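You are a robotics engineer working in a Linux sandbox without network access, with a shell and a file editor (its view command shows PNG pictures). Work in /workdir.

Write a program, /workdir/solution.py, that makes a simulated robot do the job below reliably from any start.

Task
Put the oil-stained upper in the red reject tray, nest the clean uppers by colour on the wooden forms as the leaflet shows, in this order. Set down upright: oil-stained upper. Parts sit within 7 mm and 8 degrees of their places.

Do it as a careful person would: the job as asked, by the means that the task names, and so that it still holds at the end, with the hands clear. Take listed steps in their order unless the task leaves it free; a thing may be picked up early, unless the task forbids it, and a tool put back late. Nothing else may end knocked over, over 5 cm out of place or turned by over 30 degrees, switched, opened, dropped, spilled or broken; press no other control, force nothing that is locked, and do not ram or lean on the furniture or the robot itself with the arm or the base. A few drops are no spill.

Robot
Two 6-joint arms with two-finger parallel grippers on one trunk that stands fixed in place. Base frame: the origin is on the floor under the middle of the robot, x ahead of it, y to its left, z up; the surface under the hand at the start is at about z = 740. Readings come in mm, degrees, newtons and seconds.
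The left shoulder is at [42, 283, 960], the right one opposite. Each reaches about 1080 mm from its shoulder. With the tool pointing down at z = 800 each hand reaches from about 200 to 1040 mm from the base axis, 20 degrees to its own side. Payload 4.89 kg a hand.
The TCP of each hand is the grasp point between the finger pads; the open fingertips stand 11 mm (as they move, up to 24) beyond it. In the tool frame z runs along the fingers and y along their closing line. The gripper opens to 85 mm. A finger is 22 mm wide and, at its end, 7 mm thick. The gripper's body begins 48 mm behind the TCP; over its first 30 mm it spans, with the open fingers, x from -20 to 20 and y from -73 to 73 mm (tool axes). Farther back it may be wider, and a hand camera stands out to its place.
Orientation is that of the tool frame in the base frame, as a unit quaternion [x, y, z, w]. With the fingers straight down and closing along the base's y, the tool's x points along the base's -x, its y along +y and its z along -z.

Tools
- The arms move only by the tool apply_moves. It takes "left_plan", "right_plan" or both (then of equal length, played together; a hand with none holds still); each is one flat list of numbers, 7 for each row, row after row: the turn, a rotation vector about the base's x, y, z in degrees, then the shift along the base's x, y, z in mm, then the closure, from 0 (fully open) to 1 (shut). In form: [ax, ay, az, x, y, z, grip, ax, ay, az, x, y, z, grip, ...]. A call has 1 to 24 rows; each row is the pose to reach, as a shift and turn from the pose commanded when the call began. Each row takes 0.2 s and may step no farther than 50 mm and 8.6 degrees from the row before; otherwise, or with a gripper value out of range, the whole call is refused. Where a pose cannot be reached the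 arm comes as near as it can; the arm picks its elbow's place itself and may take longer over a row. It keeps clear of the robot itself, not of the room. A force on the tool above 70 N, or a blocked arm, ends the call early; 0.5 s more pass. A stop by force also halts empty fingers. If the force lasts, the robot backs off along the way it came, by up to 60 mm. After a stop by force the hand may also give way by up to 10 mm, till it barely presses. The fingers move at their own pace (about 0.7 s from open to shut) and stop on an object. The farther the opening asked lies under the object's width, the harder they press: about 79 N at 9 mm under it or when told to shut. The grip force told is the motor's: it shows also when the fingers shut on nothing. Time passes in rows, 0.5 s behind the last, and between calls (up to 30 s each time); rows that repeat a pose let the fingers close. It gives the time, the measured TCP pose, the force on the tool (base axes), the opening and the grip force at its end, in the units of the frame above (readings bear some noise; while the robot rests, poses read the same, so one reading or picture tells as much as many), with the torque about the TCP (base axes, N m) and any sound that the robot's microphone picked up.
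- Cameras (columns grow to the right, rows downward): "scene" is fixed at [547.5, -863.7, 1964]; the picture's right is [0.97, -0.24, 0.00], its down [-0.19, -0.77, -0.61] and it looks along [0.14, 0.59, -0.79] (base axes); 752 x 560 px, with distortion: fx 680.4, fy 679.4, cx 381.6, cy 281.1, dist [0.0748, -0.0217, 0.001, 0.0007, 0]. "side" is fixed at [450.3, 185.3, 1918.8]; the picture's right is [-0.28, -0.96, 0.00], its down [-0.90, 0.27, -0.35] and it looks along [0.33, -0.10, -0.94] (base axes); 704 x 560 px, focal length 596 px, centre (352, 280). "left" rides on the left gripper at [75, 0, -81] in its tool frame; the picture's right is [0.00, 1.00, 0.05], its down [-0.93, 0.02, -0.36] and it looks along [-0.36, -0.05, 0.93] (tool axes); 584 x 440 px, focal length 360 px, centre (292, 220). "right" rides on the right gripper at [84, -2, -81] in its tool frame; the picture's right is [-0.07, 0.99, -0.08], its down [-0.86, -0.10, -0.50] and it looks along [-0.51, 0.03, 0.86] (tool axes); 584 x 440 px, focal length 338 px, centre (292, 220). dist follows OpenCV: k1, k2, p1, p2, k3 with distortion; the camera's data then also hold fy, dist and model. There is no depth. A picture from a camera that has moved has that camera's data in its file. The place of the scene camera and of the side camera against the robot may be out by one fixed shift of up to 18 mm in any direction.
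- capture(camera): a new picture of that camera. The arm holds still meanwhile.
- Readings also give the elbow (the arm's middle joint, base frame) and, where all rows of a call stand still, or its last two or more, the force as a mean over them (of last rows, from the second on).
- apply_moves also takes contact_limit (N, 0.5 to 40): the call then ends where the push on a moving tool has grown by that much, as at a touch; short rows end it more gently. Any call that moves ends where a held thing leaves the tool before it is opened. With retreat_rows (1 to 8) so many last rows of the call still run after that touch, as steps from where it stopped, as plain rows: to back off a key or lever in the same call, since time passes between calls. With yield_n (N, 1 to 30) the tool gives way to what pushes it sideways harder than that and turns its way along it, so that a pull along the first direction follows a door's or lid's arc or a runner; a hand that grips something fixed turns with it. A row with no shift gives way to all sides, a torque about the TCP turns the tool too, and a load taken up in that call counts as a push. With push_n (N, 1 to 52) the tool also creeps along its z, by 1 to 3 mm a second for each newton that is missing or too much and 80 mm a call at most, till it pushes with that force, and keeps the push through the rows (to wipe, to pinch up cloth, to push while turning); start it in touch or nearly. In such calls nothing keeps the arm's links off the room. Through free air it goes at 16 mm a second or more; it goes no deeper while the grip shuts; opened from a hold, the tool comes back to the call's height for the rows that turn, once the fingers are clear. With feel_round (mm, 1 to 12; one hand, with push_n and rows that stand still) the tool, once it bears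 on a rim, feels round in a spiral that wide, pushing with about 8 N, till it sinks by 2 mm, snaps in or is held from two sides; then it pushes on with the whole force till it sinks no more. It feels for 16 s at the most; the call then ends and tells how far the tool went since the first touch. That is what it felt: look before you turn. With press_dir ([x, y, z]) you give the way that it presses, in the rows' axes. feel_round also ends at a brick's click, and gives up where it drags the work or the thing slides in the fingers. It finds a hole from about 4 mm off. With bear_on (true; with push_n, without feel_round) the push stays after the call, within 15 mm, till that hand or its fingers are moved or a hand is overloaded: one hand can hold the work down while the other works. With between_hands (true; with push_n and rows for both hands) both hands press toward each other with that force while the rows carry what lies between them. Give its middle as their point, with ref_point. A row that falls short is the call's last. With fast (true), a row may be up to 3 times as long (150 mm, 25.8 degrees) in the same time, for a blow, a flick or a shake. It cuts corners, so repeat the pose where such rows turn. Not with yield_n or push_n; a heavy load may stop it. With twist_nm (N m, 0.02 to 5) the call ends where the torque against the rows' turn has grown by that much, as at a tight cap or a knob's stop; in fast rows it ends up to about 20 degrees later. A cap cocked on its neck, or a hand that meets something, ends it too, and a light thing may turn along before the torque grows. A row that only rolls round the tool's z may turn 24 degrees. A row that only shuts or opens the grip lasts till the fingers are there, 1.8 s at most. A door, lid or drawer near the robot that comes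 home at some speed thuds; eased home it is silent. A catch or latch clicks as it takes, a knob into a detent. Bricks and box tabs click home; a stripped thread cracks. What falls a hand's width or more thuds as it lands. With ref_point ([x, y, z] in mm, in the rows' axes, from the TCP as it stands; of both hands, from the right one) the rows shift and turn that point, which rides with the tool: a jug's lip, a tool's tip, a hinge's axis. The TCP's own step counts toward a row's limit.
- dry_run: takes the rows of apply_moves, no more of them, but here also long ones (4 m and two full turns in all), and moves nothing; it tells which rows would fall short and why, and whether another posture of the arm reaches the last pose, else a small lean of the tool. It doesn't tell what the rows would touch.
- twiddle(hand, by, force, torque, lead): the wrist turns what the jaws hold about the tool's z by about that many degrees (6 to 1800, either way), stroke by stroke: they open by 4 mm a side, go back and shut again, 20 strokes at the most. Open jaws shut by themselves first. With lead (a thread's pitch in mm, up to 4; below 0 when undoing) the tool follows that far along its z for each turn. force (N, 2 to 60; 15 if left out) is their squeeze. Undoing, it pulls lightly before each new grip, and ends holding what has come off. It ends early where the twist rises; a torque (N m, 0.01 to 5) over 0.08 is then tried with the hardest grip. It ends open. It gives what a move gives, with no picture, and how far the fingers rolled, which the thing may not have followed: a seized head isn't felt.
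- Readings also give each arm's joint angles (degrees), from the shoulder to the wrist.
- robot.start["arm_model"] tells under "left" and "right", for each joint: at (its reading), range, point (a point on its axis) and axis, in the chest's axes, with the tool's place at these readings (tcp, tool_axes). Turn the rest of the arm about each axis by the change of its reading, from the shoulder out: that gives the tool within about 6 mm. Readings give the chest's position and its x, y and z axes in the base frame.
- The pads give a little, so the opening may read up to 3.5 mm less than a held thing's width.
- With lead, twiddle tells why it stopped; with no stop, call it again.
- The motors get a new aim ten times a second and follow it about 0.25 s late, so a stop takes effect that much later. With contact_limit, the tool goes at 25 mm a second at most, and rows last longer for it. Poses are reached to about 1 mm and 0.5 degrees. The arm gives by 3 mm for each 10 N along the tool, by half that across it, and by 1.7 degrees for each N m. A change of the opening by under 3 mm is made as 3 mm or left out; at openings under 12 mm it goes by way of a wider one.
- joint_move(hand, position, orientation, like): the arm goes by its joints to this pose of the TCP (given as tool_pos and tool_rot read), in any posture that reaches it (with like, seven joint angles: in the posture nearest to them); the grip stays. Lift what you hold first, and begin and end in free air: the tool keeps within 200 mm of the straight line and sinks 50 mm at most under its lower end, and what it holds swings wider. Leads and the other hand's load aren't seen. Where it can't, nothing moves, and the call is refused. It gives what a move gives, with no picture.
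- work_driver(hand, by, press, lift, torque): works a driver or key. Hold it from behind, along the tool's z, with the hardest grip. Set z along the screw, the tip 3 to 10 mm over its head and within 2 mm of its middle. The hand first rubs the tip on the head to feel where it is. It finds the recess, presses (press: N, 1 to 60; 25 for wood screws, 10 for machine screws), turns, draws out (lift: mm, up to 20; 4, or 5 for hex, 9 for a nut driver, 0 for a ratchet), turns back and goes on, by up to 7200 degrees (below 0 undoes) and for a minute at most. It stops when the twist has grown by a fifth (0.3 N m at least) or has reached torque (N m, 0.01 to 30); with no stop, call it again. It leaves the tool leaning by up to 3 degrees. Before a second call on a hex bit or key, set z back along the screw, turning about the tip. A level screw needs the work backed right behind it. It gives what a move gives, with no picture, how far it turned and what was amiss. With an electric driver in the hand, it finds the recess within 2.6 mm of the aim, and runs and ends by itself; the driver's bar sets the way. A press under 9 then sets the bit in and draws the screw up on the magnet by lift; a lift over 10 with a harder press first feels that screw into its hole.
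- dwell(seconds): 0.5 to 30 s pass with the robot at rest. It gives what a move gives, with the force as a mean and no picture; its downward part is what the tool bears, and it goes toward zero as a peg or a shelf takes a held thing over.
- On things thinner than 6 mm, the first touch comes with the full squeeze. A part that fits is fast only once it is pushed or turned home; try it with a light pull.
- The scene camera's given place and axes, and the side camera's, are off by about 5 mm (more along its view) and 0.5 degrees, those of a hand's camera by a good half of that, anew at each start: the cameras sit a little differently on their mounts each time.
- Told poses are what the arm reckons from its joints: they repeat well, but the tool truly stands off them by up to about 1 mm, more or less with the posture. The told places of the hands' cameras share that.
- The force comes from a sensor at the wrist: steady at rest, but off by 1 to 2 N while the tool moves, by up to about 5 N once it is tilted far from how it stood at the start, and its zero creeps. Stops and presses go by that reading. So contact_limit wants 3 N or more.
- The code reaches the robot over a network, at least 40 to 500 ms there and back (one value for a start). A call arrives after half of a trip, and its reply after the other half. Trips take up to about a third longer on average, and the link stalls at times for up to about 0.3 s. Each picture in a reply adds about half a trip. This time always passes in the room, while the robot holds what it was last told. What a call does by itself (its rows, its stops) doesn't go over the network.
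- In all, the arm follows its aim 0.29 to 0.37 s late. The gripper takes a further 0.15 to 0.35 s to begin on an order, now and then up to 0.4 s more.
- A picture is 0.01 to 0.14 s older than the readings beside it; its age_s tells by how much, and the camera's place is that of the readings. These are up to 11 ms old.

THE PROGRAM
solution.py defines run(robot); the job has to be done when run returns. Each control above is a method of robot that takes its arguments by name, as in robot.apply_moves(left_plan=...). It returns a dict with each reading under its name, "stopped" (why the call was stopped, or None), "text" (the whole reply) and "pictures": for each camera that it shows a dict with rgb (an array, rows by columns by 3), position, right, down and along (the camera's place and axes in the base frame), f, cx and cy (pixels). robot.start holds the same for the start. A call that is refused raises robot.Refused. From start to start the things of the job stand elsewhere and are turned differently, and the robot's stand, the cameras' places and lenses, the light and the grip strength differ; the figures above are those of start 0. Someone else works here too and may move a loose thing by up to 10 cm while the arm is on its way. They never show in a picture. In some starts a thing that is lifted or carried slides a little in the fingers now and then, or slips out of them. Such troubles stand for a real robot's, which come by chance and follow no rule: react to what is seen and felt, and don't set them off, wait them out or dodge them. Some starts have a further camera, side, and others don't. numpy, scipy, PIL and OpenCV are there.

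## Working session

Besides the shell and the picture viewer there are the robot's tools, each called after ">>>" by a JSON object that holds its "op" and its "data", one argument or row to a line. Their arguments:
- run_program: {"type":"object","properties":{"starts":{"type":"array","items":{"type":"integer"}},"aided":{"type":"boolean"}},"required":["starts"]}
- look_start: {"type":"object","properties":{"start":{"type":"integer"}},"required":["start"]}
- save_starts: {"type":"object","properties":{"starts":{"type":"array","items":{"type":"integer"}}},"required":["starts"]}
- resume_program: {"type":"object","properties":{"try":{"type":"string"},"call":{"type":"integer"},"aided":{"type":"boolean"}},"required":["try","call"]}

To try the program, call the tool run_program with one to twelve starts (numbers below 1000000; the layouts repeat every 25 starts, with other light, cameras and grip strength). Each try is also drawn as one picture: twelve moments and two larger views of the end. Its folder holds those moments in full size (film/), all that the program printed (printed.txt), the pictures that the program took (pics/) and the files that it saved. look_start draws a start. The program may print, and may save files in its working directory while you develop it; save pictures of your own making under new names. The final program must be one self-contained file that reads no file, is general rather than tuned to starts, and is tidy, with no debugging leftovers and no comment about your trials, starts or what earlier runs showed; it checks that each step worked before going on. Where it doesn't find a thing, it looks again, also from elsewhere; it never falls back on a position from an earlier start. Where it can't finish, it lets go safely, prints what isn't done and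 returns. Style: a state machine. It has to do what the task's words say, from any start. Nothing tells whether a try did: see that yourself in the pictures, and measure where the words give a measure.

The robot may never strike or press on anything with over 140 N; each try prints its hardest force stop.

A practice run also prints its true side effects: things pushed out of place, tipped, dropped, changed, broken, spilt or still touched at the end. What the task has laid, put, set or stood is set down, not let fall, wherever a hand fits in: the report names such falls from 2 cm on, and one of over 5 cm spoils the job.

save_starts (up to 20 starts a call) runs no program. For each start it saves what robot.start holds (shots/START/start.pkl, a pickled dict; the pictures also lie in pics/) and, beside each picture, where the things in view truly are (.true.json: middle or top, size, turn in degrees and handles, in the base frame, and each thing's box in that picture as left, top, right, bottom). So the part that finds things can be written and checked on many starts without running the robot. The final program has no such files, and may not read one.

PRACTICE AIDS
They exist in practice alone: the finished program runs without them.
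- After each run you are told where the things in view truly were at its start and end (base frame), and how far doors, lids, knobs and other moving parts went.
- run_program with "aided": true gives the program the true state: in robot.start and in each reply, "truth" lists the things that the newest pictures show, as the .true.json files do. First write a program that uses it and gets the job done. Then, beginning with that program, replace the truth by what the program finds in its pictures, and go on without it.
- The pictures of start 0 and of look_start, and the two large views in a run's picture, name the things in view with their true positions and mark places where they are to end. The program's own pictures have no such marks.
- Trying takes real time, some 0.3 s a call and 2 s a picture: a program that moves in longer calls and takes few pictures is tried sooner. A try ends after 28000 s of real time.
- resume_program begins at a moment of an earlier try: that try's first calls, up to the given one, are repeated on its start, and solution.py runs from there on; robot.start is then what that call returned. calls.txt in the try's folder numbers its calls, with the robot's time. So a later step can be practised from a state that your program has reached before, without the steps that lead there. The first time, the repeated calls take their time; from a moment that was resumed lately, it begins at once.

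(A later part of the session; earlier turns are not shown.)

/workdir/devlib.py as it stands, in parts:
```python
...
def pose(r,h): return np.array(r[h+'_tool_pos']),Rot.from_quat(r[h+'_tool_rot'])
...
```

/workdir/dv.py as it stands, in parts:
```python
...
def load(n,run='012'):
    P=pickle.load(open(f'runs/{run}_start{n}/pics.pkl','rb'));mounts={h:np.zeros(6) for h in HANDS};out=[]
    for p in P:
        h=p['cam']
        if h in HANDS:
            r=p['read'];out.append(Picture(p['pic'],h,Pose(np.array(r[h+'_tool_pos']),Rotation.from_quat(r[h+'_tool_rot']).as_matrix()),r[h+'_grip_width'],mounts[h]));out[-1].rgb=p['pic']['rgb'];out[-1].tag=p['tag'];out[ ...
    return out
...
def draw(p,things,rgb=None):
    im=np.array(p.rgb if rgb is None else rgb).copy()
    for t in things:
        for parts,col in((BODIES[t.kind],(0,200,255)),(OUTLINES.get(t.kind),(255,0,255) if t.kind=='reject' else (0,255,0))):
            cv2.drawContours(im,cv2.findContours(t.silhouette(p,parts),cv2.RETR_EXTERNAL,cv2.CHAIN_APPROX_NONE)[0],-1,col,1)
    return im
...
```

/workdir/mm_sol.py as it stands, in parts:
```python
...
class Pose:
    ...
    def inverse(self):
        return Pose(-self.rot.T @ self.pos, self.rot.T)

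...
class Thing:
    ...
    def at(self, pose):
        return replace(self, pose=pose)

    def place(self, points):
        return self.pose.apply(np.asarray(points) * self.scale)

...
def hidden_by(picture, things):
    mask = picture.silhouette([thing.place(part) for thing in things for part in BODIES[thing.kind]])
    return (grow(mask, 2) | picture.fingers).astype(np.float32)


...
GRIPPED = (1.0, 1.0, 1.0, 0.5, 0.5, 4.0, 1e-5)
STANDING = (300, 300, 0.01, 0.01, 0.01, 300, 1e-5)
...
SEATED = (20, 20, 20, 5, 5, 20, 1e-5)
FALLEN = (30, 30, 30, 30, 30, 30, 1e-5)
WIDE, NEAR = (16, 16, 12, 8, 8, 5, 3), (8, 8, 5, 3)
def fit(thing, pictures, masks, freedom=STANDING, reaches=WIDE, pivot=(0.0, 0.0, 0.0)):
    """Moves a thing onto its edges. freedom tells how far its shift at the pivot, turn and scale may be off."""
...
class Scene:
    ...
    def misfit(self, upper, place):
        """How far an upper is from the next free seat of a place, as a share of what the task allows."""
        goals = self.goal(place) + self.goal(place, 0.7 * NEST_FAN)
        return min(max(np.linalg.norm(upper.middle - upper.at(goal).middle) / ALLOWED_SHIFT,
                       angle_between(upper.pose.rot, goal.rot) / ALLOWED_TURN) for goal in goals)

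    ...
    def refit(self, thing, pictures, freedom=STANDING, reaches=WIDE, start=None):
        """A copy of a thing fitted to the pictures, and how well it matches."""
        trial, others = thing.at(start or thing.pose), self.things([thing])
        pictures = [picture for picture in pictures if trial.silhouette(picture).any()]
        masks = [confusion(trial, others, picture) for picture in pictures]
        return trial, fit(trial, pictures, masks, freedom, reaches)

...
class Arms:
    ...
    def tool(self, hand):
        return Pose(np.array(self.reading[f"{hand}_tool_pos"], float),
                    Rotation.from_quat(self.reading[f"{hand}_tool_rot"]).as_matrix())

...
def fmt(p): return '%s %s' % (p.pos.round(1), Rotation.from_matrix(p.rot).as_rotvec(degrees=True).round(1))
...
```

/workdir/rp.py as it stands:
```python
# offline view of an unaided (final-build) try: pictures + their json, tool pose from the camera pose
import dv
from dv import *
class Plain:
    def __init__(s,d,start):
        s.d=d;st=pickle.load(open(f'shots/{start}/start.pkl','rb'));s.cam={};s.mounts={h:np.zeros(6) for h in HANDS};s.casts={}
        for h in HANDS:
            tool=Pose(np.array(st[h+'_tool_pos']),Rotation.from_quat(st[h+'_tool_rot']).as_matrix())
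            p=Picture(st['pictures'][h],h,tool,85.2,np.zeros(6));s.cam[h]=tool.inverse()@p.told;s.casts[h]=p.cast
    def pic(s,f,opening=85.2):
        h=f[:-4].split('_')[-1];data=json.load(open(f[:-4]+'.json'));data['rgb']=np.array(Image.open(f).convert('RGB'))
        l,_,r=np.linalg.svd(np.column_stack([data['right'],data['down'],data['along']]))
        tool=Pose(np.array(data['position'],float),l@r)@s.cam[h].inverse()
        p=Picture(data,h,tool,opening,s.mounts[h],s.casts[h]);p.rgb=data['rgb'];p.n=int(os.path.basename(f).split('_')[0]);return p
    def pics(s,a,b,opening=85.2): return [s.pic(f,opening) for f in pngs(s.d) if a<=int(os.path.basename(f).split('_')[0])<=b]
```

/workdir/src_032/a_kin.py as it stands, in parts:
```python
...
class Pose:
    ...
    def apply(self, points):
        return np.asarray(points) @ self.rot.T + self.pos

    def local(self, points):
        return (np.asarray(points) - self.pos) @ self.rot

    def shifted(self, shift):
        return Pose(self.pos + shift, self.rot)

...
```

```bash
cd /workdir && cat > /tmp/a.py <<'E'
import sys;sys.path.insert(0,'/workdir')
from rp import *
R=Plain('runs/034_start2011',2011)
_,M=pickle.load(open('/tmp/s2011.pkl','rb'));R.mounts=M
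S=pickle.load(open('/tmp/s2011b.pkl','rb'))
S.loose=[]
pile=list(S.placed['brown'])
for name,k,a,b in(('verify layer 3',3,298,300),('after touch, layer 3',3,354,360),('layer 2',2,378,384),('layer1',1,402,408),('layer 0',0,426,432)):
    S.placed['brown']=pile[:k]
    seen,m=S.refit(pile[k],R.pics(a,b),SEATED)
    print(name,m,round(S.misfit(seen,'brown'),2),(pile[k].pose.rot.T@(seen.middle-pile[k].middle)).round(1),fmt(pile[k].pose.inverse()@seen.pose))
I=[p.rgb for p in R.pics(323,329)]+[R.pics(292,292)[0].rgb]
cv2.imwrite('/tmp/m.png',np.vstack([np.hstack(I[:2]),np.hstack(I[2:])])[...,::-1])
E
python /tmp/a.py; sed -n 268,296p runs/034_start2011/calls.txt
```

```text
verify layer 3 Match(share=0.9642857142857143, points=84) 0.37 [ 0.3 -1.1  1. ] [ 0.4 -0.3  1. ] [ 1.  -0.1 -2.8]
after touch, layer 3 Match(share=0.8653846153846154, points=260) 0.95 [-6.5 -1.  -0.9] [-6.4 -0.5 -0.9] [ 0.6 -0.1 -3.1]
layer 2 Match(share=0.8484848484848485, points=231) 0.95 [-6.6  0.7 -0.7] [-6.8  1.1 -0.7] [ 0.4  0.2 -2. ]
layer1 Match(share=0.8021978021978022, points=182) 1.01 [-6.7  2.  -0.7] [-6.7  2.5 -0.7] [ 0.6  0.  -2.5]
layer 0 Match(share=0.8342541436464088, points=181) 0.9 [-5.9  2.1 -0.6] [-6.1  1.5 -0.5] [-0.7  0.2 -2.1]
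268 625.7 s apply_moves
269 627.9 s apply_moves
270 628.2 s capture
271 633.8 s apply_moves
272 634.0 s capture
273 639.2 s apply_moves
274 645.4 s apply_moves
275 645.7 s capture
276 650.2 s apply_moves
277 650.5 s capture
278 653.6 s apply_moves
279 654.8 s apply_moves
280 655.1 s capture
281 656.3 s apply_moves
282 659.0 s apply_moves
283 659.3 s capture
284 665.1 s apply_moves
285 669.9 s apply_moves
286 674.4 s apply_moves
287 675.5 s apply_moves
288 681.1 s apply_moves
289 686.5 s apply_moves
290 687.6 s apply_moves
291 690.1 s apply_moves
292 692.3 s apply_moves
293 693.7 s apply_moves
294 696.9 s apply_moves
295 697.2 s capture
296 701.1 s apply_moves
```

View /tmp/m.png

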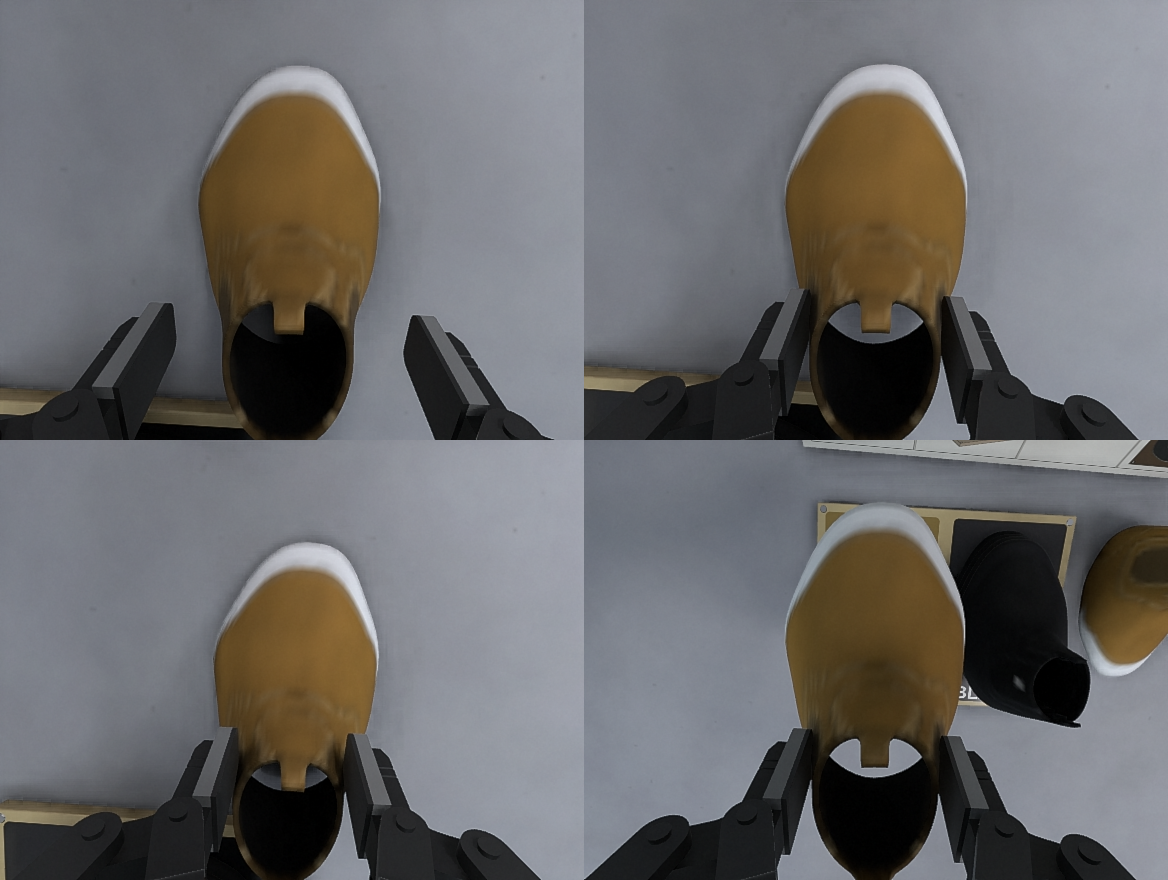

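```bash
cd /workdir && cat > /tmp/a.py <<'E'
import sys;sys.path.insert(0,'/workdir')
from rp import *
R=Plain('runs/034_start2011',2011)
_,M=pickle.load(open('/tmp/s2011.pkl','rb'));R.mounts=M
S=pickle.load(open('/tmp/s2011b.pkl','rb'))
u=S.loose[0]
u,m=S.refit(u,R.pics(315,321),STANDING);print(m,fmt(u.pose));S.loose=[u]
p0=R.pics(323,323,75)[0];p1=R.pics(326,326,50)[0];p2=R.pics(329,329,42)[0]
load=p0.tool.inverse()@u.pose;print('load',fmt(load),'tool',fmt(p0.tool),fmt(p1.tool),fmt(p2.tool))
pivot=u.pose.local(p0.tool.pos)/u.scale;print('pivot',pivot)
s=u.at(p1.tool@load);print(fit(s,[p1],[hidden_by(p1,[])],GRIPPED,WIDE,pivot),fmt(load.inverse()@p1.tool.inverse()@s.pose));load=p1.tool.inverse()@s.pose
I=[]
for sh in (10,15,20,25):
  for name,fr in(('GRIPPED',GRIPPED),('z5',(2,2,6,1,1,4,1e-5)),('SEATED',SEATED),('FALLEN',FALLEN)):
    s=u.at(p2.tool@load.shifted((0,0,sh)));m=fit(s,[p2],[hidden_by(p2,[])],fr,WIDE,pivot)
    rel=load.inverse()@p2.tool.inverse()@s.pose
    print(sh,name,m,fmt(rel),'pivot shift in tool',(p2.tool.local(s.place(pivot))-load.apply(pivot*u.scale)).round(1))
    if sh==15:I.append(draw(p2,[s]))
cv2.imwrite('/tmp/m.png',np.vstack([np.hstack(I[:2]),np.hstack(I[2:])])[...,::-1])
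E
python /tmp/a.py; cat src/g_plan.py; sed -n 1,80p src/a_kin.py
```

```text
Match(share=0.9490084985835694, points=353) [ 793.  -137.5  739.3] [ -0.    0.  -81.3]
load [15.7 -2.1 83.3] [-178.3    0.2  -23.4] tool [ 785.6 -101.5  815.7] [ 128.4 -110.5   16.7] [ 785.3 -101.4  833.1] [ 128.9 -110.5   17. ] [ 785.2 -101.5  840.1] [ 128.9 -110.5   16.9]
pivot [-34.36  -1.79  71.58]
Match(share=0.9411764705882353, points=85) [ 1.  -1.4  0.8] [-0.2 -0.3 -0.1]
10 GRIPPED Match(share=0.3473684210526316, points=95) [-0.8  0.  -9.3] [-0.2  0.5  1.9] pivot shift in tool [-2.3  0.9  8.7]
10 z5 Match(share=0.9195402298850575, points=87) [-13.5  -2.7 -17.1] [ 0.   3.7 -3.3] pivot shift in tool [-12.    0.8  12.2]
10 SEATED Match(share=0.9302325581395349, points=86) [-14.3  -2.7 -17.6] [ 0.2  3.4 -3.7] pivot shift in tool [-13.4   0.8  12.6]
10 FALLEN Match(share=0.9418604651162791, points=86) [-14.4  -2.7 -17.2] [ 0.2  4.  -3.8] pivot shift in tool [-12.5   0.8  12.1]
15 GRIPPED Match(share=0.37755102040816324, points=98) [ -0.3   0.  -13.8] [-0.3  0.7  4.1] pivot shift in tool [-2.6  2.2 13.1]
15 z5 Match(share=0.9101123595505618, points=89) [-13.5  -2.7 -17.1] [ 0.1  3.8 -3.4] pivot shift in tool [-11.8   0.8  12.2]
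15 SEATED Match(share=0.9302325581395349, points=86) [-14.3  -2.7 -17.6] [ 0.2  3.4 -3.7] pivot shift in tool [-13.4   0.8  12.6]
15 FALLEN Match(share=0.9302325581395349, points=86) [-14.4  -2.7 -17.3] [ 0.2  4.  -3.7] pivot shift in tool [-12.5   0.7  12.1]
20 GRIPPED Match(share=0.2803738317757009, points=107) [  1.8   0.3 -18.3] [-0.5  0.4  4. ] pivot shift in tool [-2.1  1.7 18.1]
20 z5 Match(share=0.9101123595505618, points=89) [-13.4  -2.7 -17.1] [ 0.   4.  -3.3] pivot shift in tool [-11.6   0.8  12.2]
20 SEATED Match(share=0.9195402298850575, points=87) [-14.3  -2.7 -17.8] [ 0.3  3.3 -3.7] pivot shift in tool [-13.6   0.8  12.8]
20 FALLEN Match(share=0.9418604651162791, points=86) [-14.4  -2.7 -17.2] [ 0.2  4.1 -3.8] pivot shift in tool [-12.4   0.8  12. ]
25 GRIPPED Match(share=0.07547169811320754, points=106) [  5.2   0.4 -24.2] [-0.3  0.2  1.8] pivot shift in tool [-0.6  0.3 24.7]
25 z5 Match(share=0.898876404494382, points=89) [-13.4  -2.7 -17.2] [ 0.   4.1 -3.3] pivot shift in tool [-11.3   0.9  12.3]
25 SEATED Match(share=0.9204545454545454, points=88) [-14.3  -2.7 -17.7] [ 0.2  3.3 -3.7] pivot shift in tool [-13.6   0.8  12.7]
25 FALLEN Match(share=0.9302325581395349, points=86) [-14.4  -2.7 -17.3] [ 0.2  3.9 -3.8] pivot shift in tool [-12.6   0.7  12.2]
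# ------------------------------------------------------------------------------------------------
# Choosing grasps and ways
# ------------------------------------------------------------------------------------------------

FULLY_OPEN = 85.3
CLOSING_TIPS = box_corners((-11, 11), (-30, 30), (21,))
CAMERA = np.array([80.0, 0.0, -82.0])           # roughly, in the tool frame
CAMERA_AIM = np.array([-0.276, 0.0, 0.961])     # the middle of what it sees past the fingers
ARM_RADII = np.array([55, 48, 48, 48, 62, 62, 62], float)
LOAD_POINTS = upper_skin(np.array([0, 30, 60, 84])[:, None], np.arange(-180, 180, 20)).reshape(-1, 3)
APPROACH = 55.0         # how far above its grasp the open hand takes its last look
LIFT = 130.0            # how high a hand has to be able to raise what it has grasped
HOVER = 18.0            # room under a held upper before it is lowered
ROW_SHIFT, ROW_TURN = 42.0, 7.5
UPRIGHT, LYING = 20.0, 50.0     # the tilts below and above which an upper counts as such
COMFORT_RADIUS = 600.0
STOP_COST = 6.0         # of setting an upper down and taking it anew
AWKWARD = 9.0           # the cost above which such a stop is considered


@lru_cache
def hand_balls(opening):
    """The hand with its camera as balls in the tool frame: x, y, z and radius."""
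    half, tip = opening / 2, finger_tip(opening)
    finger = [(x, half + y, tip - back, 7) for x in (-5, 5) for y, back in ((5, 6), (6, 19))] + [
        (0, half + 11, tip - 35, 13), (0, half + 14, tip - 50, 19), (0, half / 2 + 30, -62, 23)]
    body = [(0, 0, -72, 30), (0, 0, -105, 45), (0, 0, -150, 42), (0, 0, -195, 45), (82, 0, -88, 31), (55, 0, -120, 22)]
    return np.vstack([finger, np.multiply(finger, (1, -1, 1, 1)), body])


@dataclass(frozen=True, eq=False)
class Grasp:
    """A hold on a point of an upper: the tool's pose from there, the width held and the opening on the way in."""
    part: str
    point: np.ndarray
    tool: Pose
    width: float
    opening: float
    cost: float

    def on(self, upper):
        return Pose(upper.neck + upper.place(self.point) - upper.place(NECK), upper.pose.rot) @ self.tool

    def backed_off(self, tool):
        """Where the hand comes from and goes back to."""
        return tool.shifted(APPROACH * (UP if (tool @ self.tool.inverse()).tilt < UPRIGHT else -tool.rot[:, 2]))

    def before(self, upper):
        return self.backed_off(self.on(upper))

    def mistrust(self, failed):
        return sum(9 + 4 * (other is self) for other in failed if other.part == self.part)

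    def stands_it_up(self):
        return self.tool.rot[2, 2] < -0.1

    def clears_the_upper(self):
        balls = hand_balls(self.opening)
        return np.all(SKIN.query(self.point + self.tool.apply(balls[:, :3]))[0] > balls[:, 3] - 2)


def lean_cost(lean):
    return (lean / 30) ** 2 + max(lean, 0) / 40


def neck_grasps(leans, opening):
    """Grasps from the toe, the heel and the sides, for pairs of a lean and how far short the fingers stay."""
    for (facing, penalty), skew, (lean, short) in product(
            ((180, 0.0), (0, 0.7), (90, 8.0), (-90, 8.0)), (0, -15, 15, -30, 30), leans):
        for lean in {lean, -lean}:
            rot = tool_rot(facing + skew, lean)
            cost = lean_cost(lean) + (skew / 17) ** 4 + short / 2 + penalty
            yield Grasp("neck", NECK, Pose(-short * rot[:, 2], rot), NECK_WIDTH, opening, cost)


def tab_pinches(leans):
    """Holds on a pull tab with the lowest corner of the pads, which stay just above the collar."""
    for (foot, tip), facing, lean in product(PULL_TABS, (180, 0), leans):
        point = np.array([0.3 * foot[0] + 0.7 * tip[0], NECK[1], foot[2] + 4])
        slant = turn((0, 1, 0), np.degrees(np.arctan2(*(tip - foot)[::2])))
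        for part, rot, width, opening, penalty in (
                ("tab faces", slant @ tool_rot(facing + 90, lean), LEATHER_THICKNESS, 22.0, 16),
                ("tab edges", tool_rot(facing, lean), TAB_WIDTH, 40.0, 18)):
            middle, corner = (rot @ (np.sign(lean) * (11 - inset), 0, finger_tip(0) - inset) for inset in (5.5, 0))
            tool = Pose(-np.append(middle[:2], corner[2]), rot)
            yield Grasp(part, point, tool, width, opening, lean_cost(lean) + abs(tip[0]) / 40 + penalty)


def rim_pinches():
    """Holds with one finger inside the open end, good for getting a lying upper out of a tight spot."""
    for angle, skew, side in product(range(-180, 180, 20), (0, -25, 25, -50, 50), (-1, 1)):
        rim, inward, onward = upper_skin([0, 16, 0], [angle, angle, angle + 2])
        normal = np.cross(onward - rim, inward - rim)
        normal, along = normal / np.linalg.norm(normal), np.cross(normal, onward - rim)
        along /= np.linalg.norm(along)
        rot = turn(normal, skew) @ np.column_stack([side * np.cross(normal, along), side * normal, along])
        yield Grasp("rim", rim, Pose(7 * along, rot), LEATHER_THICKNESS, 26.0, 30 + (skew / 22) ** 2)


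SKIN = cKDTree(SURFACES["black"])
GRASPS = [*neck_grasps([(0, 0), (15, 0), (30, 0), (45, 0), (55, 0), *product((50, 60), (8, 15))], FULLY_OPEN),
          *tab_pinches(range(-60, 61, 15))]
GRASPS_IF_LYING = list(filter(Grasp.clears_the_upper, [
    *neck_grasps(product((0, 25, 50, 60, 70, 80, 95, 110), (2, 8, 14)), 76.0),
    *tab_pinches(range(-120, 121, 20)), *rim_pinches()]))


def arm_gap(hand, tool, obstacles, opening=FULLY_OPEN):
    """The joints for a tool pose and the room around arm and hand there; None if out of reach."""
    joints = solve_joints(hand, tool)
    if joints is None:
        return None, 0.0
    (elbow, *wrist), balls = arm_chain(hand, joints)[1], hand_balls(opening)
    centres = [tool.apply(balls[:, :3]), np.linspace(elbow, wrist[0], 5), wrist[1:]]
    return joints, obstacles.gap(np.vstack(centres), np.append(balls[:, 3], ARM_RADII))


def stance_cost(hand, tool, rise, obstacles, opening=FULLY_OPEN):
    """How awkward it is to work at a tool pose and rise from it; infinite if it cannot be done."""
    if tool.rot[2, 2] > 0.1 or tool.apply(CLOSING_TIPS)[:, 2].min() < obstacles.table + 3:
        return np.inf
    joints, gap = arm_gap(hand, tool, obstacles, opening)
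    above = None if joints is None or gap < 4 else solve_joints(hand, tool.raised(rise))
    if above is None:
        return np.inf
    slack = np.minimum(np.minimum(joints, above) - JOINT_LOW, JOINT_HIGH - np.maximum(joints, above))
    return ((30 - gap) / 13) ** 2 + (np.maximum(0, 1 - slack / (10, 10, 22, 15, 15, 10)) ** 2).sum() * 4


def heading(tool):
    return np.degrees(np.arctan2(-tool.rot[0, 1], tool.rot[1, 1]))


def blend(start, end, swing, share):
    """A pose on the way from start to end, while the tool swings by that angle about the vertical."""
    pose = start.toward(Pose(end.pos, turn_z(-swing) @ end.rot), share)
    return Pose(pose.pos, turn_z(share * swing) @ pose.rot)


def rows_between(start, end, swing=0.0):
    twist = np.hypot(swing, angle_between(start.rot, turn_z(-swing) @ end.rot))
    count = int(np.ceil(max(start.distance(end) / ROW_SHIFT, twist / ROW_TURN, 1)))
    return [blend(start, end, swing, (i + 1) / count) for i in range(count)]


def straight_ways(hand, start, end):
    shortest = wrap(heading(end) - heading(start))
    return [rows_between(start, end, swing) for swing in (shortest, shortest - 360 * np.sign(shortest))]


def bent_ways(hand, start, end):
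    """Ways by a stop at a comfortable reach, turning all along or at the stop."""
    middle = (start.pos + end.pos) / 2
    outward = (middle - shoulder(hand)) * (1, 1, 0)
    stop = middle + outward * (COMFORT_RADIUS / np.linalg.norm(outward) - 1)
    shortest = wrap(heading(end) - heading(start))
    for swing in (shortest, shortest - 360 * np.sign(shortest)):
        before, between, after = (Pose(stop, blend(start, end, swing, share).rot) for share in (0, 0.5, 1))
        yield rows_between(start, between, swing / 2) + rows_between(between, end, swing / 2)
        yield rows_between(start, before) + rows_between(before, after, swing) + rows_between(after, end)


def jointwise_ways(hand, start, end):
    ends = [solve_joints(hand, pose, slack=6.0) for pose in (start, end)]
    if ends[0] is not None and ends[1] is not None:
        coarse = [arm_chain(hand, joints)[0] for joints in np.linspace(*ends, 9)]
        pace = max(max(a.distance(b) / ROW_SHIFT, angle_between(a.rot, b.rot) / ROW_TURN)
                   for a, b in zip(coarse, coarse[1:]))
        yield [arm_chain(hand, joints)[0] for joints in np.linspace(*ends, int(8 * pace) + 2)[1:]]


def way_is_free(hand, start, rows, obstacles, load):
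    """Whether the arm can follow the rows; only what rises or sinks at the ends may pass close to things."""
    joints = [solve_joints(hand, pose) for pose in rows]
    if any(angles is None for angles in joints):
        return False
    first = solve_joints(hand, start, slack=6.0)
    if np.abs(np.diff(joints if first is None else [first] + joints, axis=0)).max(initial=0) > 45:
        return False
    for before, pose in zip([start] + rows, rows):
        if np.hypot(*(pose.pos - before.pos)[:2]) < 1 and angle_between(before.rot, pose.rot) < 1:
            continue
        for tool in (before.toward(pose, 0.5), pose):
            near_end = min(tool.distance(start), tool.distance(rows[-1])) < 30
            if obstacles and arm_gap(hand, tool, obstacles)[1] < (3 if near_end else 14):
                return False
            if load and obstacles.gap((tool @ load.pose).apply(LOAD_POINTS * load.scale), 0.0) < 14:
                return False
    return True


def find_way(hand, start, end, obstacles, load=None):
    """Rows from start to end that keep the arm and a load, posed in the tool frame, off the obstacles."""
    for ways in (straight_ways, bent_ways, jointwise_ways) if load else (straight_ways, jointwise_ways, bent_ways):
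        for height in min(start.pos[2], end.pos[2]) + np.array([0, 30, 60, 90, 120, 150, 190, 240]):
            over_start, over_end = (pose.raised(max(height - pose.pos[2], 0)) for pose in (start, end))
            rise = rows_between(start, over_start) if height > start.pos[2] + 1 else []
            sink = rows_between(over_end, end) if height > end.pos[2] else []
            for rows in ways(hand, over_start, over_end):
                if way_is_free(hand, start, rise + rows + sink, obstacles, load):
                    return rise + rows + sink
    return None


def viewpoints(hand, point, yaws, obstacles):
    """Unlike tool poses that show a point from the side, looking along the yaws or as nearly so as can be."""
    options = sorted(product(range(-90, 91, 15), (25, 15, 5, 35, -10), (370, 440, 510)),
                     key=lambda option: abs(option[0]) + 2 * abs(option[1] - 25) + option[2] / 5)
    views = []
    for yaw in sorted(yaws, key=abs, reverse=True):
        for swerve, lean, distance in options:
            rot = tool_rot(yaw + swerve, lean)
            view = Pose(point - rot @ (CAMERA + distance * CAMERA_AIM), rot)
            if all(angle_between(rot, other.rot) > 28 for other in views) and stance_cost(hand, view, 0, obstacles) < 2:
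                views.append(view)
                break
    return sorted(views, key=heading)


@dataclass
class Transfer:
    """One upper taken with one hand and set down at a pose: in a place, or on the table if that is None."""
    upper: Thing
    hand: str
    grasp: Grasp
    target: Pose
    place: str = None

    def pick(self):
        return self.grasp.on(self.upper)

    def entry(self):
        """How far the upper has to be lowered from clear above."""
        return entry_depth(self.place, self.upper.scale)


def entry_depth(place, scale):
    return {None: 0.0, "tray": TRAY_HEIGHT}.get(place, UPPER_HEIGHT) * scale + HOVER


def stances(upper, rise, obstacles, choices):
    """Those choices of a hand and a grasp that can work on an upper as it is posed, with their costs."""
    costs = {}
    for hand, grasp in choices:
        cost = stance_cost(hand, grasp.on(upper), rise, obstacles, grasp.opening)
        if np.isfinite(cost) and (upper.pose.tilt < UPRIGHT or arm_gap(hand, grasp.before(upper), obstacles)[1] > 4):
            costs[hand, grasp] = cost + grasp.cost / 2
    return costs


def cheapest(costs, each):
    """The cheapest few choices for each hand."""
    ranked = sorted(costs, key=costs.get)
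    return [choice for hand in HANDS for choice in [choice for choice in ranked if choice[0] == hand][:each]]


def laid_down(upper, rot):
    """An upper with such a tilt, laid on the floor at the origin with its neck toward +x."""
    rot = turn_z(-np.degrees(np.arctan2(rot[1, 2], rot[0, 2]))) @ rot
    turned = upper.at(Pose(np.zeros(3), rot))
    return upper.at(Pose(-np.append(turned.middle[:2], turned.place(LOAD_POINTS)[:, 2].min()), rot))


class Options:
    """The transfers that bring one upper on toward a place, or upright onto the table, with their costs."""

    def __init__(self, scene, upper, place, region):
        self.scene, self.upper, self.place = scene, upper, place
        self.region = region & scene.free_to_use
        self.obstacles = Obstacles(scene, [upper])
        self.lying = upper.pose.tilt > LYING
        grasps = GRASPS_IF_LYING if self.lying else GRASPS
        failed = [grasp for grasp in scene.failed_grasps if grasp in grasps]
        self.choices = list(product(HANDS, grasps))
        picks = {} if scene.on_top_of(upper) else stances(upper, LIFT, self.obstacles, self.choices)
        self.picks = {(hand, grasp): cost + grasp.mistrust(failed) for (hand, grasp), cost in picks.items()}

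    def free_spots(self, toward, count):
        """Spots on the table with room all round, as nearly as can be on the way to a point."""
        may_hide_one = self.upper in self.scene.astray()
        room, edge = self.scene.room(() if may_hide_one else [self.upper]), self.scene.edge_distance
        detours = sum(np.linalg.norm(GRID - point[:2], axis=-1) for point in (self.upper.pose.pos, toward))
        costs = detours / 400 + np.maximum(190 - edge, 0) / 60 + np.maximum(110 - room, 0) / 15
        costs[(room < 92) | (edge < 105) | ~self.region] = np.inf
        spots = []
        while len(spots) < count and np.isfinite(costs.min()):
            cell = np.unravel_index(costs.argmin(), costs.shape)
            spots.append((GRID[cell], costs[cell]))
            costs[cells_around(GRID[cell], 60)] = np.inf
        return spots

    def endings(self, choices):
        """Poses in which the upper may end, each with the choices that can set it there."""
        if self.place is None:
            goals = [Pose.flat(*spot, self.scene.table, yaw) for spot, _ in self.free_spots(self.upper.pose.pos, 24)
                     for yaw in range(0, 360, 45)]
            obstacles = self.obstacles
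        else:
            goals = [goal for goal in self.scene.goal(self.place) if not self.scene.on_top_of(self.upper, goal)]
            obstacles = Obstacles(self.scene, [self.upper] + self.scene.placed[self.place])
        rise = entry_depth(self.place, self.upper.scale) + 40 * (self.place is None) + 10
        return [(goal, stances(self.upper.at(goal), rise, obstacles, choices)) for goal in goals]

    def direct(self):
        picks = {choice: cost for choice, cost in self.picks.items() if choice[1].stands_it_up()}
        for goal, costs in self.endings(list(picks) if self.place else cheapest(picks, 12)):
            for choice, cost in costs.items():
                yield (self.picks[choice] + cost + self.upper.pose.distance(goal) / 400,
                       Transfer(self.upper, *choice, goal, self.place))

    def by_a_stop(self):
        """Transfers to a stop on the table from which another grasp or the other hand does better."""
        first = cheapest(self.picks, 4)
        for goal, last in self.endings(self.choices):
            for spot, detour in self.free_spots(goal.pos, 30):
                for yaw in goal.yaw + np.arange(0, 360, 45):
                    stop = self.upper.at(Pose.flat(*spot, self.scene.table, yaw))
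                    onward = stances(stop, LIFT, self.obstacles, cheapest(last, 4))
                    later_costs = [cost + last[choice] + detour for choice, cost in onward.items()]
                    yield from self.stops_at(stop, first, later_costs)

    def turned_round(self):
        """Transfers that lay a lying upper where it can be taken so as to stand it up."""
        first = cheapest(self.picks, 8)
        held, rested = laid_down(self.upper, self.upper.pose.rot), laid_down(self.upper, turn((1, 0, 0), 109))
        raising = [(hand, grasp) for hand, grasp in self.choices if grasp.stands_it_up()
                   and abs(grasp.tool.rot[0, 1]) > 0.99 and grasp.on(rested).rot[2, 2] < -0.75]
        for (spot, detour), yaw in product(self.free_spots(self.upper.pose.pos, 36), range(0, 360, 45)):
            frame = Pose.flat(*spot, self.scene.table, yaw)
            onward = stances(rested.at(frame @ rested.pose), LIFT, self.obstacles, raising)
            yield from self.stops_at(held.at(frame @ held.pose), first,
                                     [cost + detour - len(onward) / 4 for cost in onward.values()])

    def stops_at(self, stop, choices, later_costs):
        for choice, cost in stances(stop, 60.0, self.obstacles, choices if later_costs else []).items():
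            yield STOP_COST + self.picks[choice] + cost + min(later_costs), Transfer(self.upper, *choice, stop.pose)

    def best(self, offers):
        for cost, transfer in sorted(offers, key=lambda offer: offer[0])[:40]:
            start, end = transfer.pick(), transfer.grasp.on(self.upper.at(transfer.target))
            load = self.upper.at(start.inverse() @ self.upper.pose)
            if find_way(transfer.hand, start.raised(HOVER), end.raised(transfer.entry()), self.obstacles, load):
                return cost, transfer
        return np.inf, None


def plan_transfer(scene, uppers, place, region=EVERYWHERE):
    """The easiest transfer that brings one of some uppers on toward a place, stopping only in the region."""
    options = [option for option in (Options(scene, upper, place, region) for upper in uppers) if option.picks]
    plans = [(np.inf, None)] + [option.best(option.direct()) for option in options]
    for index, option in enumerate(sorted(options, key=lambda option: min(option.picks.values()))):
        if min(cost for cost, _ in plans) < (AWKWARD if place and index == 0 else np.inf):
            break
        if place or option.lying:
            plans.append(option.best(option.by_a_stop() if place else option.turned_round()))
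    log('   costs', np.round([cost for cost, _ in plans[1:]], 1))
    return min(plans, key=lambda plan: plan[0])[1]


def plan_clearing(scene, upper):
    """A transfer that takes another upper out of the way of the hand or arm that is to get this one, or None."""
    others = [other for other in scene.loose if other is not upper]
    holds = stances(upper, LIFT, Obstacles(scene, scene.loose), product(HANDS, GRASPS))
    blockers, lane = [], cells_around(upper.neck, 190)
    if holds:
        hand, grasp = min(holds, key=holds.get)
        tool = grasp.on(upper)
        blockers = [other for other in others
                    if arm_gap(hand, tool, Obstacles(scene, scene.things([other])), grasp.opening)[1] < 10]
        for corner in arm_chain(hand, solve_joints(hand, tool))[1][1:]:
            lane |= cells_around(corner, 190) & (corner[2] < scene.table + 200)
    neighbours = [other for other in others if lane[cell_of(other.middle)]]
    return plan_transfer(scene, blockers, None, ~lane) or plan_transfer(scene, neighbours, None, ~lane)


"""Reject the oil-stained shoe upper, then nest the clean ones by colour on their forms.

Lengths are in mm and angles in degrees, in the robot's base frame, unless a name says otherwise.
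"""
from dataclasses import dataclass, replace
from functools import lru_cache
from itertools import product

import cv2
import numpy as np
from scipy import ndimage
from scipy.interpolate import CubicSpline, RectBivariateSpline
from scipy.spatial import cKDTree
from scipy.spatial.transform import Rotation

# ------------------------------------------------------------------------------------------------
# Poses and the arms' kinematics
# ------------------------------------------------------------------------------------------------

HANDS = ("left", "right")
OTHER = {"left": "right", "right": "left"}
SIDE = {"left": 1.0, "right": -1.0}
UP = np.array([0.0, 0.0, 1.0])
POINTING_DOWN = np.diag([-1.0, 1.0, -1.0])

SHOULDER = np.array([60.0, -420.0, 960.0])      # of the right arm; the left is its mirror image
UPPER_ARM, FOREARM, WRIST_OFFSET, WRIST_LINK, TOOL_LENGTH = 425.0, 392.0, 134.0, 100.0, 242.0
JOINT_LOW = np.array([-100.0, -35.0, 9.0, 15.0, 30.0, -170.0])
JOINT_HIGH = np.array([55.0, 105.0, 148.0, 215.0, 150.0, 170.0])


def turn(axis, degrees):
    return Rotation.from_rotvec(np.asarray(axis, float) * degrees, degrees=True).as_matrix()


def turn_z(degrees):
    c, s = np.cos(np.radians(degrees)), np.sin(np.radians(degrees))
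    return np.array([[c, -s, 0.0], [s, c, 0.0], [0.0, 0.0, 1.0]])


def wrap(degrees):
    return (degrees + 180.0) % 360.0 - 180.0


def angle_between(rot_a, rot_b):
    return np.degrees(np.arccos(np.clip((np.sum(rot_a * rot_b) - 1) / 2, -1, 1)))


def tool_rot(yaw, lean=0.0):
    """Fingers down, camera looking along yaw; with lean the fingers point that way too."""
    return turn_z(yaw) @ turn((0, -1, 0), lean) @ POINTING_DOWN


@dataclass(frozen=True, eq=False)
class Pose:
    pos: np.ndarray
    rot: np.ndarray

    @staticmethod
    def flat(x, y, z, yaw):
        return Pose(np.array([x, y, z], float), turn_z(yaw))

    def __matmul__(self, other):
        return Pose(self.pos + self.rot @ other.pos, self.rot @ other.rot)

    def inverse(self):
        return Pose(-self.rot.T @ self.pos, self.rot.T)

    def apply(self, points):
        return np.asarray(points) @ self.rot.T + self.pos

    def local(self, points):
        return (np.asarray(points) - self.pos) @ self.rot

    def shifted(self, shift):
        return Pose(self.pos + shift, self.rot)

    def raised(self, height):
        return self.shifted(height * UP)
```

View /tmp/m.png

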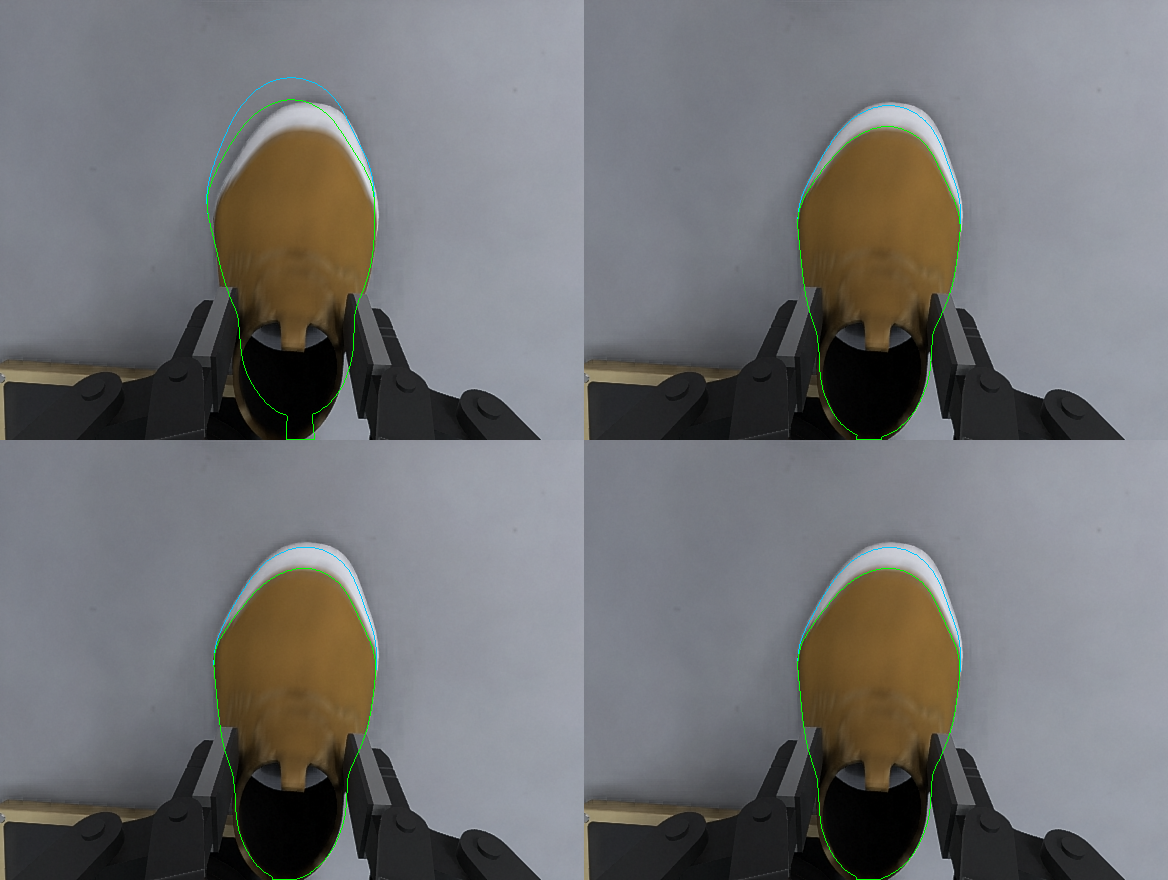

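```bash
cd /workdir && grep -l ' slid' runs/*/log.txt | wc -l; for f in $(grep -l ' slid' runs/0{2,3}*/log.txt); do echo $f; grep -A9 ' slid' $f | cut -c1-150; done | head -230
```

```text
32
runs/023_start304/log.txt
   slid 19.3
 310.8 #153 set_down
   touch [-0.8 -0.2 12. ] [-0.9, 0.4, -1.5] 44.4
 315.2 #156 verify
   seen Match(share=0.981651376146789, points=218) [-5.6  4.5 -0.1] [-0.2  0.1  0. ]
 323.1 #160 choose
 323.1 #160 search_nearby
   tray Match(share=0.9166666666666666, points=12) [-1.4  5.9 -0. ] [ 0.  0. -1.]
   loose black [793. 427. 734.] Match(share=0.9570405727923628, points=419)
   loose brown [592. 407. 734.] Match(share=0.9430523917995444, points=439)
--
   slid 95.2
  SETBACK An upper slipped out of the fingers [ 544. -158.  767.]
 749.8 #369 choose
 749.8 #369 search_nearby
   tray Match(share=0.8898305084745762, points=118) [-1.9 -0.1 -0. ] [-0.   0.  -1.3]
cand [ 612. -150.] 0.57377815
brown [ 602.76 -147.61  733.91] 53 [(0.22, 373), (0.15, 344)]
   strongest [ 582.   -156.    753.96] 0.23167646300551764
   likely [4051. 4010. 3427. 3210.]
   fallen brown Match(share=0.7961165048543689, points=412) 3983 [ 553. -166.  761.] -141 109 False
--
   slid 104.8
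  SETBACK An upper slipped out of the fingers [ 561. -176.  767.]
 789.3 #390 choose
 789.3 #390 search_nearby
   tray Match(share=0.8870056497175142, points=177) [-1.4  0.4 -0. ] [ 0.   0.  -1.3]
cand [ 618. -162.] 0.6743036
brown [ 614.75 -162.94  735.19] 52 [(0.23, 373), (0.14, 315)]
   strongest [ 606.   -180.    753.96] 0.3130390441016637
   likely [4510. 4127. 3931. 3282.]
   fallen brown Match(share=0.7166666666666667, points=420) 4508 [ 569. -183.  761.] -138 108 False
runs/023_start305/log.txt
   slid 8.6
 190.1 #90 set_down
   touch [ 0.1 -0.6 -0.7] [0.0, 0.7, 0.9] 49.1
 200.3 #93 verify
   seen Match(share=0.562874251497006, points=167) [-6.1  1.6  0. ] [ 0.9 -0.7  6.4]
   misfit 0.97
  SETBACK The upper sits off its place None
 211.2 #101 choose
 211.2 #101 search_nearby
   tray Match(share=0.625, points=24) [ 7.6 -4.5  0. ] [ 0.   0.  -4.2]
--
   slid 4.8
   slid 6.7
 467.8 #227 set_down
   touch [ 0.4 -0.6  4.4] [-0.3, 0.7, -0.5] 43.6
 473.2 #230 verify
   seen Match(share=1.0, points=202) [-6.8  0.8 -1.2] [ 0.1  0.3 -0.4]
 481.3 #234 choose
 481.3 #234 search_nearby
   tray Match(share=0.0, points=0) [-0.1  1.7 -0. ] [ 0.  -0.  -2.2]
   loose brown [ 906. -111.  749.] Match(share=0.9433962264150944, points=371)
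   top black Match(share=0.8383233532934131, points=167) 0.56
--
   slid 3.1
 518.5 #252 set_down
   touch [ 0.8  0.  -0.1] [-0.6, -0.1, 0.2] 48.4
 528.6 #255 verify
   seen Match(share=0.9696969696969697, points=66) [ 0.6 -2.1 -0.3] [-0.6  0.   0.4]
   misfit 0.24
 540.9 #260 choose
   costs []
   costs []
   costs [1.5 1.8]
runs/023_start306/log.txt
   slid 90.5
  SETBACK An upper slipped out of the fingers [563.  12. 781.]
 218.0 #111 choose
 218.0 #111 search_nearby
   tray Match(share=0.9363636363636364, points=110) [-0.3  1.1 -0. ] [0.  0.  0.1]
   loose black [633. -62. 743.] Match(share=0.9389473684210526, points=475)
   loose brown [671. 106. 743.] Match(share=0.8657074340527577, points=417)
cand [534.  24.] 0.5998159
cand [618.  54.] 0.4174391
black [532.72  30.43 749.82] -103 [(0.19, 286)]
--
   slid 12.4
 733.6 #359 set_down
   touch [ 1.1 -0.3  0.3] [1.9, 1.9, 0.0] 46.4
 744.0 #362 verify
   seen Match(share=0.7207207207207207, points=111) [-3.8 -0.7  0.8] [-0.1 -2.4 -0.6]
   misfit 0.86
  SETBACK The upper sits off its place None
 751.5 #366 choose
   costs [2.9]
   plan black [913. -23. 792.] 2 5 left 180 (-30, 0) -> black [917. -22. 791.] 2
runs/023_start309/log.txt
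   slid 11.7
 863.0 #413 set_down
   touch [-0.1  0.2  1.1] [0.6, 0.6, -0.1] 50.4
 869.3 #416 verify
   seen Match(share=0.995, points=200) [-1.4  3.8 -1.4] [ 0.3 -0.8 -2.1]
 877.6 #420 choose
 877.6 #420 search_nearby
   tray Match(share=0.8846153846153846, points=52) [ 0.2 -2.1 -0. ] [ 0.   0.  -0.9]
   loose black [514.  61. 733.] Match(share=0.9561128526645768, points=319)
   top brown Match(share=0.864406779661017, points=118) 0.46
--
   slid 2.4
 915.2 #438 set_down
   touch [ 0.2 -0.3  0.1] [0.7, 0.8, -0.3] 48.1
 925.4 #441 verify
   seen Match(share=0.8712871287128713, points=101) [-1.2 -0.5 -0.1] [ 0.1 -0.9 -0.2]
   misfit 0.3
 933.5 #445 choose
   costs []
   costs []
   costs [2.5 2.2]
--
   slid 90.2
  SETBACK An upper slipped out of the fingers [889. 326. 849.]
 989.3 #476 choose
 989.3 #476 search_nearby
   tray Match(share=0.6923076923076923, points=26) [ 0.8 -3.5  0. ] [0.  0.  0.1]
cand [924. 438.] 0.90629786
cand [756. 180.] 0.44641387
brown [925.49 439.83 731.48] -2 [(0.96, 372), (0.28, 390)]
brown [767.37 177.11 732.57] 56 [(0.0, 172)]
1000.8 #484 choose
--
   slid 92.6
  SETBACK An upper slipped out of the fingers [829. 224. 876.]
1024.7 #497 choose
1024.7 #497 search_nearby
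   tray Match(share=0.75, points=48) [ 2.1 -1.7  0. ] [ 0.  -0.  -0.6]
   loose brown [890.  37. 782.] Match(share=0.9456521739130435, points=184)
cand [870. 306.] 0.87801325
brown [869.41 307.67 731.58] -5 [(0.96, 421), (0.34, 437)]
   top brown Match(share=0.9631901840490797, points=163) 0.46
1037.0 #505 choose
runs/024_start327/log.txt
   slid 95.2
  SETBACK An upper slipped out of the fingers [ 796. -479.  909.]
 276.1 #105 choose
 276.1 #105 search_nearby
   tray Match(share=0.752, points=375) [ 0.9 -0.2  0. ] [ 0.   0.  -0.2]
   loose brown [ 797. -327.  735.] Match(share=0.9166666666666666, points=264)
cand [ 786. -492.] 0.91031814
cand [ 738. -264.] 0.3935973
brown [ 788.08 -493.49  736.82] 160 [(0.93, 419), (0.33, 383)]
brown [ 738.   -264.    735.16] 100 [(0.0, 35), (0.0, 31)]
--
   slid 2.6
 318.2 #122 set_down
   touch [-0.3 -0.1  0.6] [1.6, -1.2, 0.4] 50.0
 329.5 #125 verify
   seen Match(share=0.8823529411764706, points=68) [0.7 0.3 2.8] [ 2.5 -0.1  1. ]
   misfit 0.49
 338.9 #129 choose
   costs []
   costs []
   costs [10.   inf  8.4]
--
   slid 1.9
 488.3 #181 set_down
   touch [ 0.2  0.  -1.6] [0.1, 0.0, 0.4] 51.4
 495.7 #184 verify
   seen Match(share=0.9955555555555555, points=225) [ 5.7 -0.4  0.8] [ 0.1 -0.2  0.3]
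 504.3 #188 choose
   costs []
   costs []
   costs [1.3]
   plan black [655. 114. 735.] 82 0 right 165 (0, 0, '') -> black [ 786. -185.  784.] -8 7
--
   slid 8.1
 581.4 #213 set_down
   touch [-0.3  0.1 -1. ] [0.9, -1.0, 0.7] 48.8
 592.9 #216 verify
   seen Match(share=0.875, points=80) [-1.  -1.1  2.9] [-0.2 -1.4 -0. ]
   misfit 0.55
 602.9 #220 choose
   costs []
   costs []
   costs [1.3]
runs/024_start328/log.txt
   slid 88.1
  SETBACK An upper slipped out of the fingers [ 792. -235.  913.]
 363.8 #152 choose
 363.8 #152 search_nearby
   tray Match(share=0.8152173913043478, points=276) [-0.3  0.3 -0. ] [ 0.   0.  -0.1]
   loose brown [ 950. -272.  751.] Match(share=0.8973684210526316, points=380)
cand [ 744. -312.] 0.85978484
black [ 740.61 -312.04  750.16] 3 [(0.97, 480), (0.42, 448)]
   top tray Match(share=0.6515837104072398, points=221) 0.29
   top black Match(share=0.8496732026143791, points=153) 0.27
runs/024_start330/log.txt
   slid 3.8
  85.4 #39 set_down
   touch [0.6 0.4 0.5] [0.2, 0.0, 0.7] 48.8
  91.4 #42 verify
   seen Match(share=0.9252336448598131, points=214) [1.3 2.  1.4] [0.5 0.3 3.6]
  98.9 #46 choose
   costs []
   costs []
   costs [1.1]
   plan tray [605.  14. 748.] 64 0 right 180 (0, 0, '') -> tray [ 732. -417.  752.] 15 0
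--
   slid 5.5
 141.5 #66 sight_tray
   tray under the load Match(share=1.0, points=71) [-0.5 -3.1 -0. ] [ 0.  -0.  -1.2]
 141.5 #67 set_down
   touch [ 0.8 -0.2  0.4] [-0.7, -1.0, 1.2] 47.6
 148.8 #70 verify
   seen Match(share=0.8844621513944223, points=251) [1.6 3.3 0.2] [ 0.  -0.4  5.3]
   tray Match(share=0.967741935483871, points=248) [-0.2 -3.  -0. ] [ 0.  -0.  -1.1]
   misfit 0.92
  SETBACK The upper sits off its place None
--
   slid 3.8
 248.4 #115 set_down
   touch [0.7 0.2 0.7] [-0.1, -0.1, 0.1] 47.6
 258.3 #118 verify
   seen Match(share=0.9411764705882353, points=68) [0.7 0.5 0.2] [-0.1 -0.   0.8]
   misfit 0.14
 266.3 #122 choose
   costs []
   costs []
   costs [2.1 1.4 1.8]
--
   slid 2.1
 484.8 #210 set_down
   touch [ 0.1 -0.5 -0.2] [1.4, -1.6, 1.1] 50.4
 494.7 #213 verify
   seen Match(share=0.9439252336448598, points=107) [-1.   0.5  0.3] [ 0.6 -0.5 -1.5]
   misfit 0.21
 502.1 #217 choose
   costs []
```

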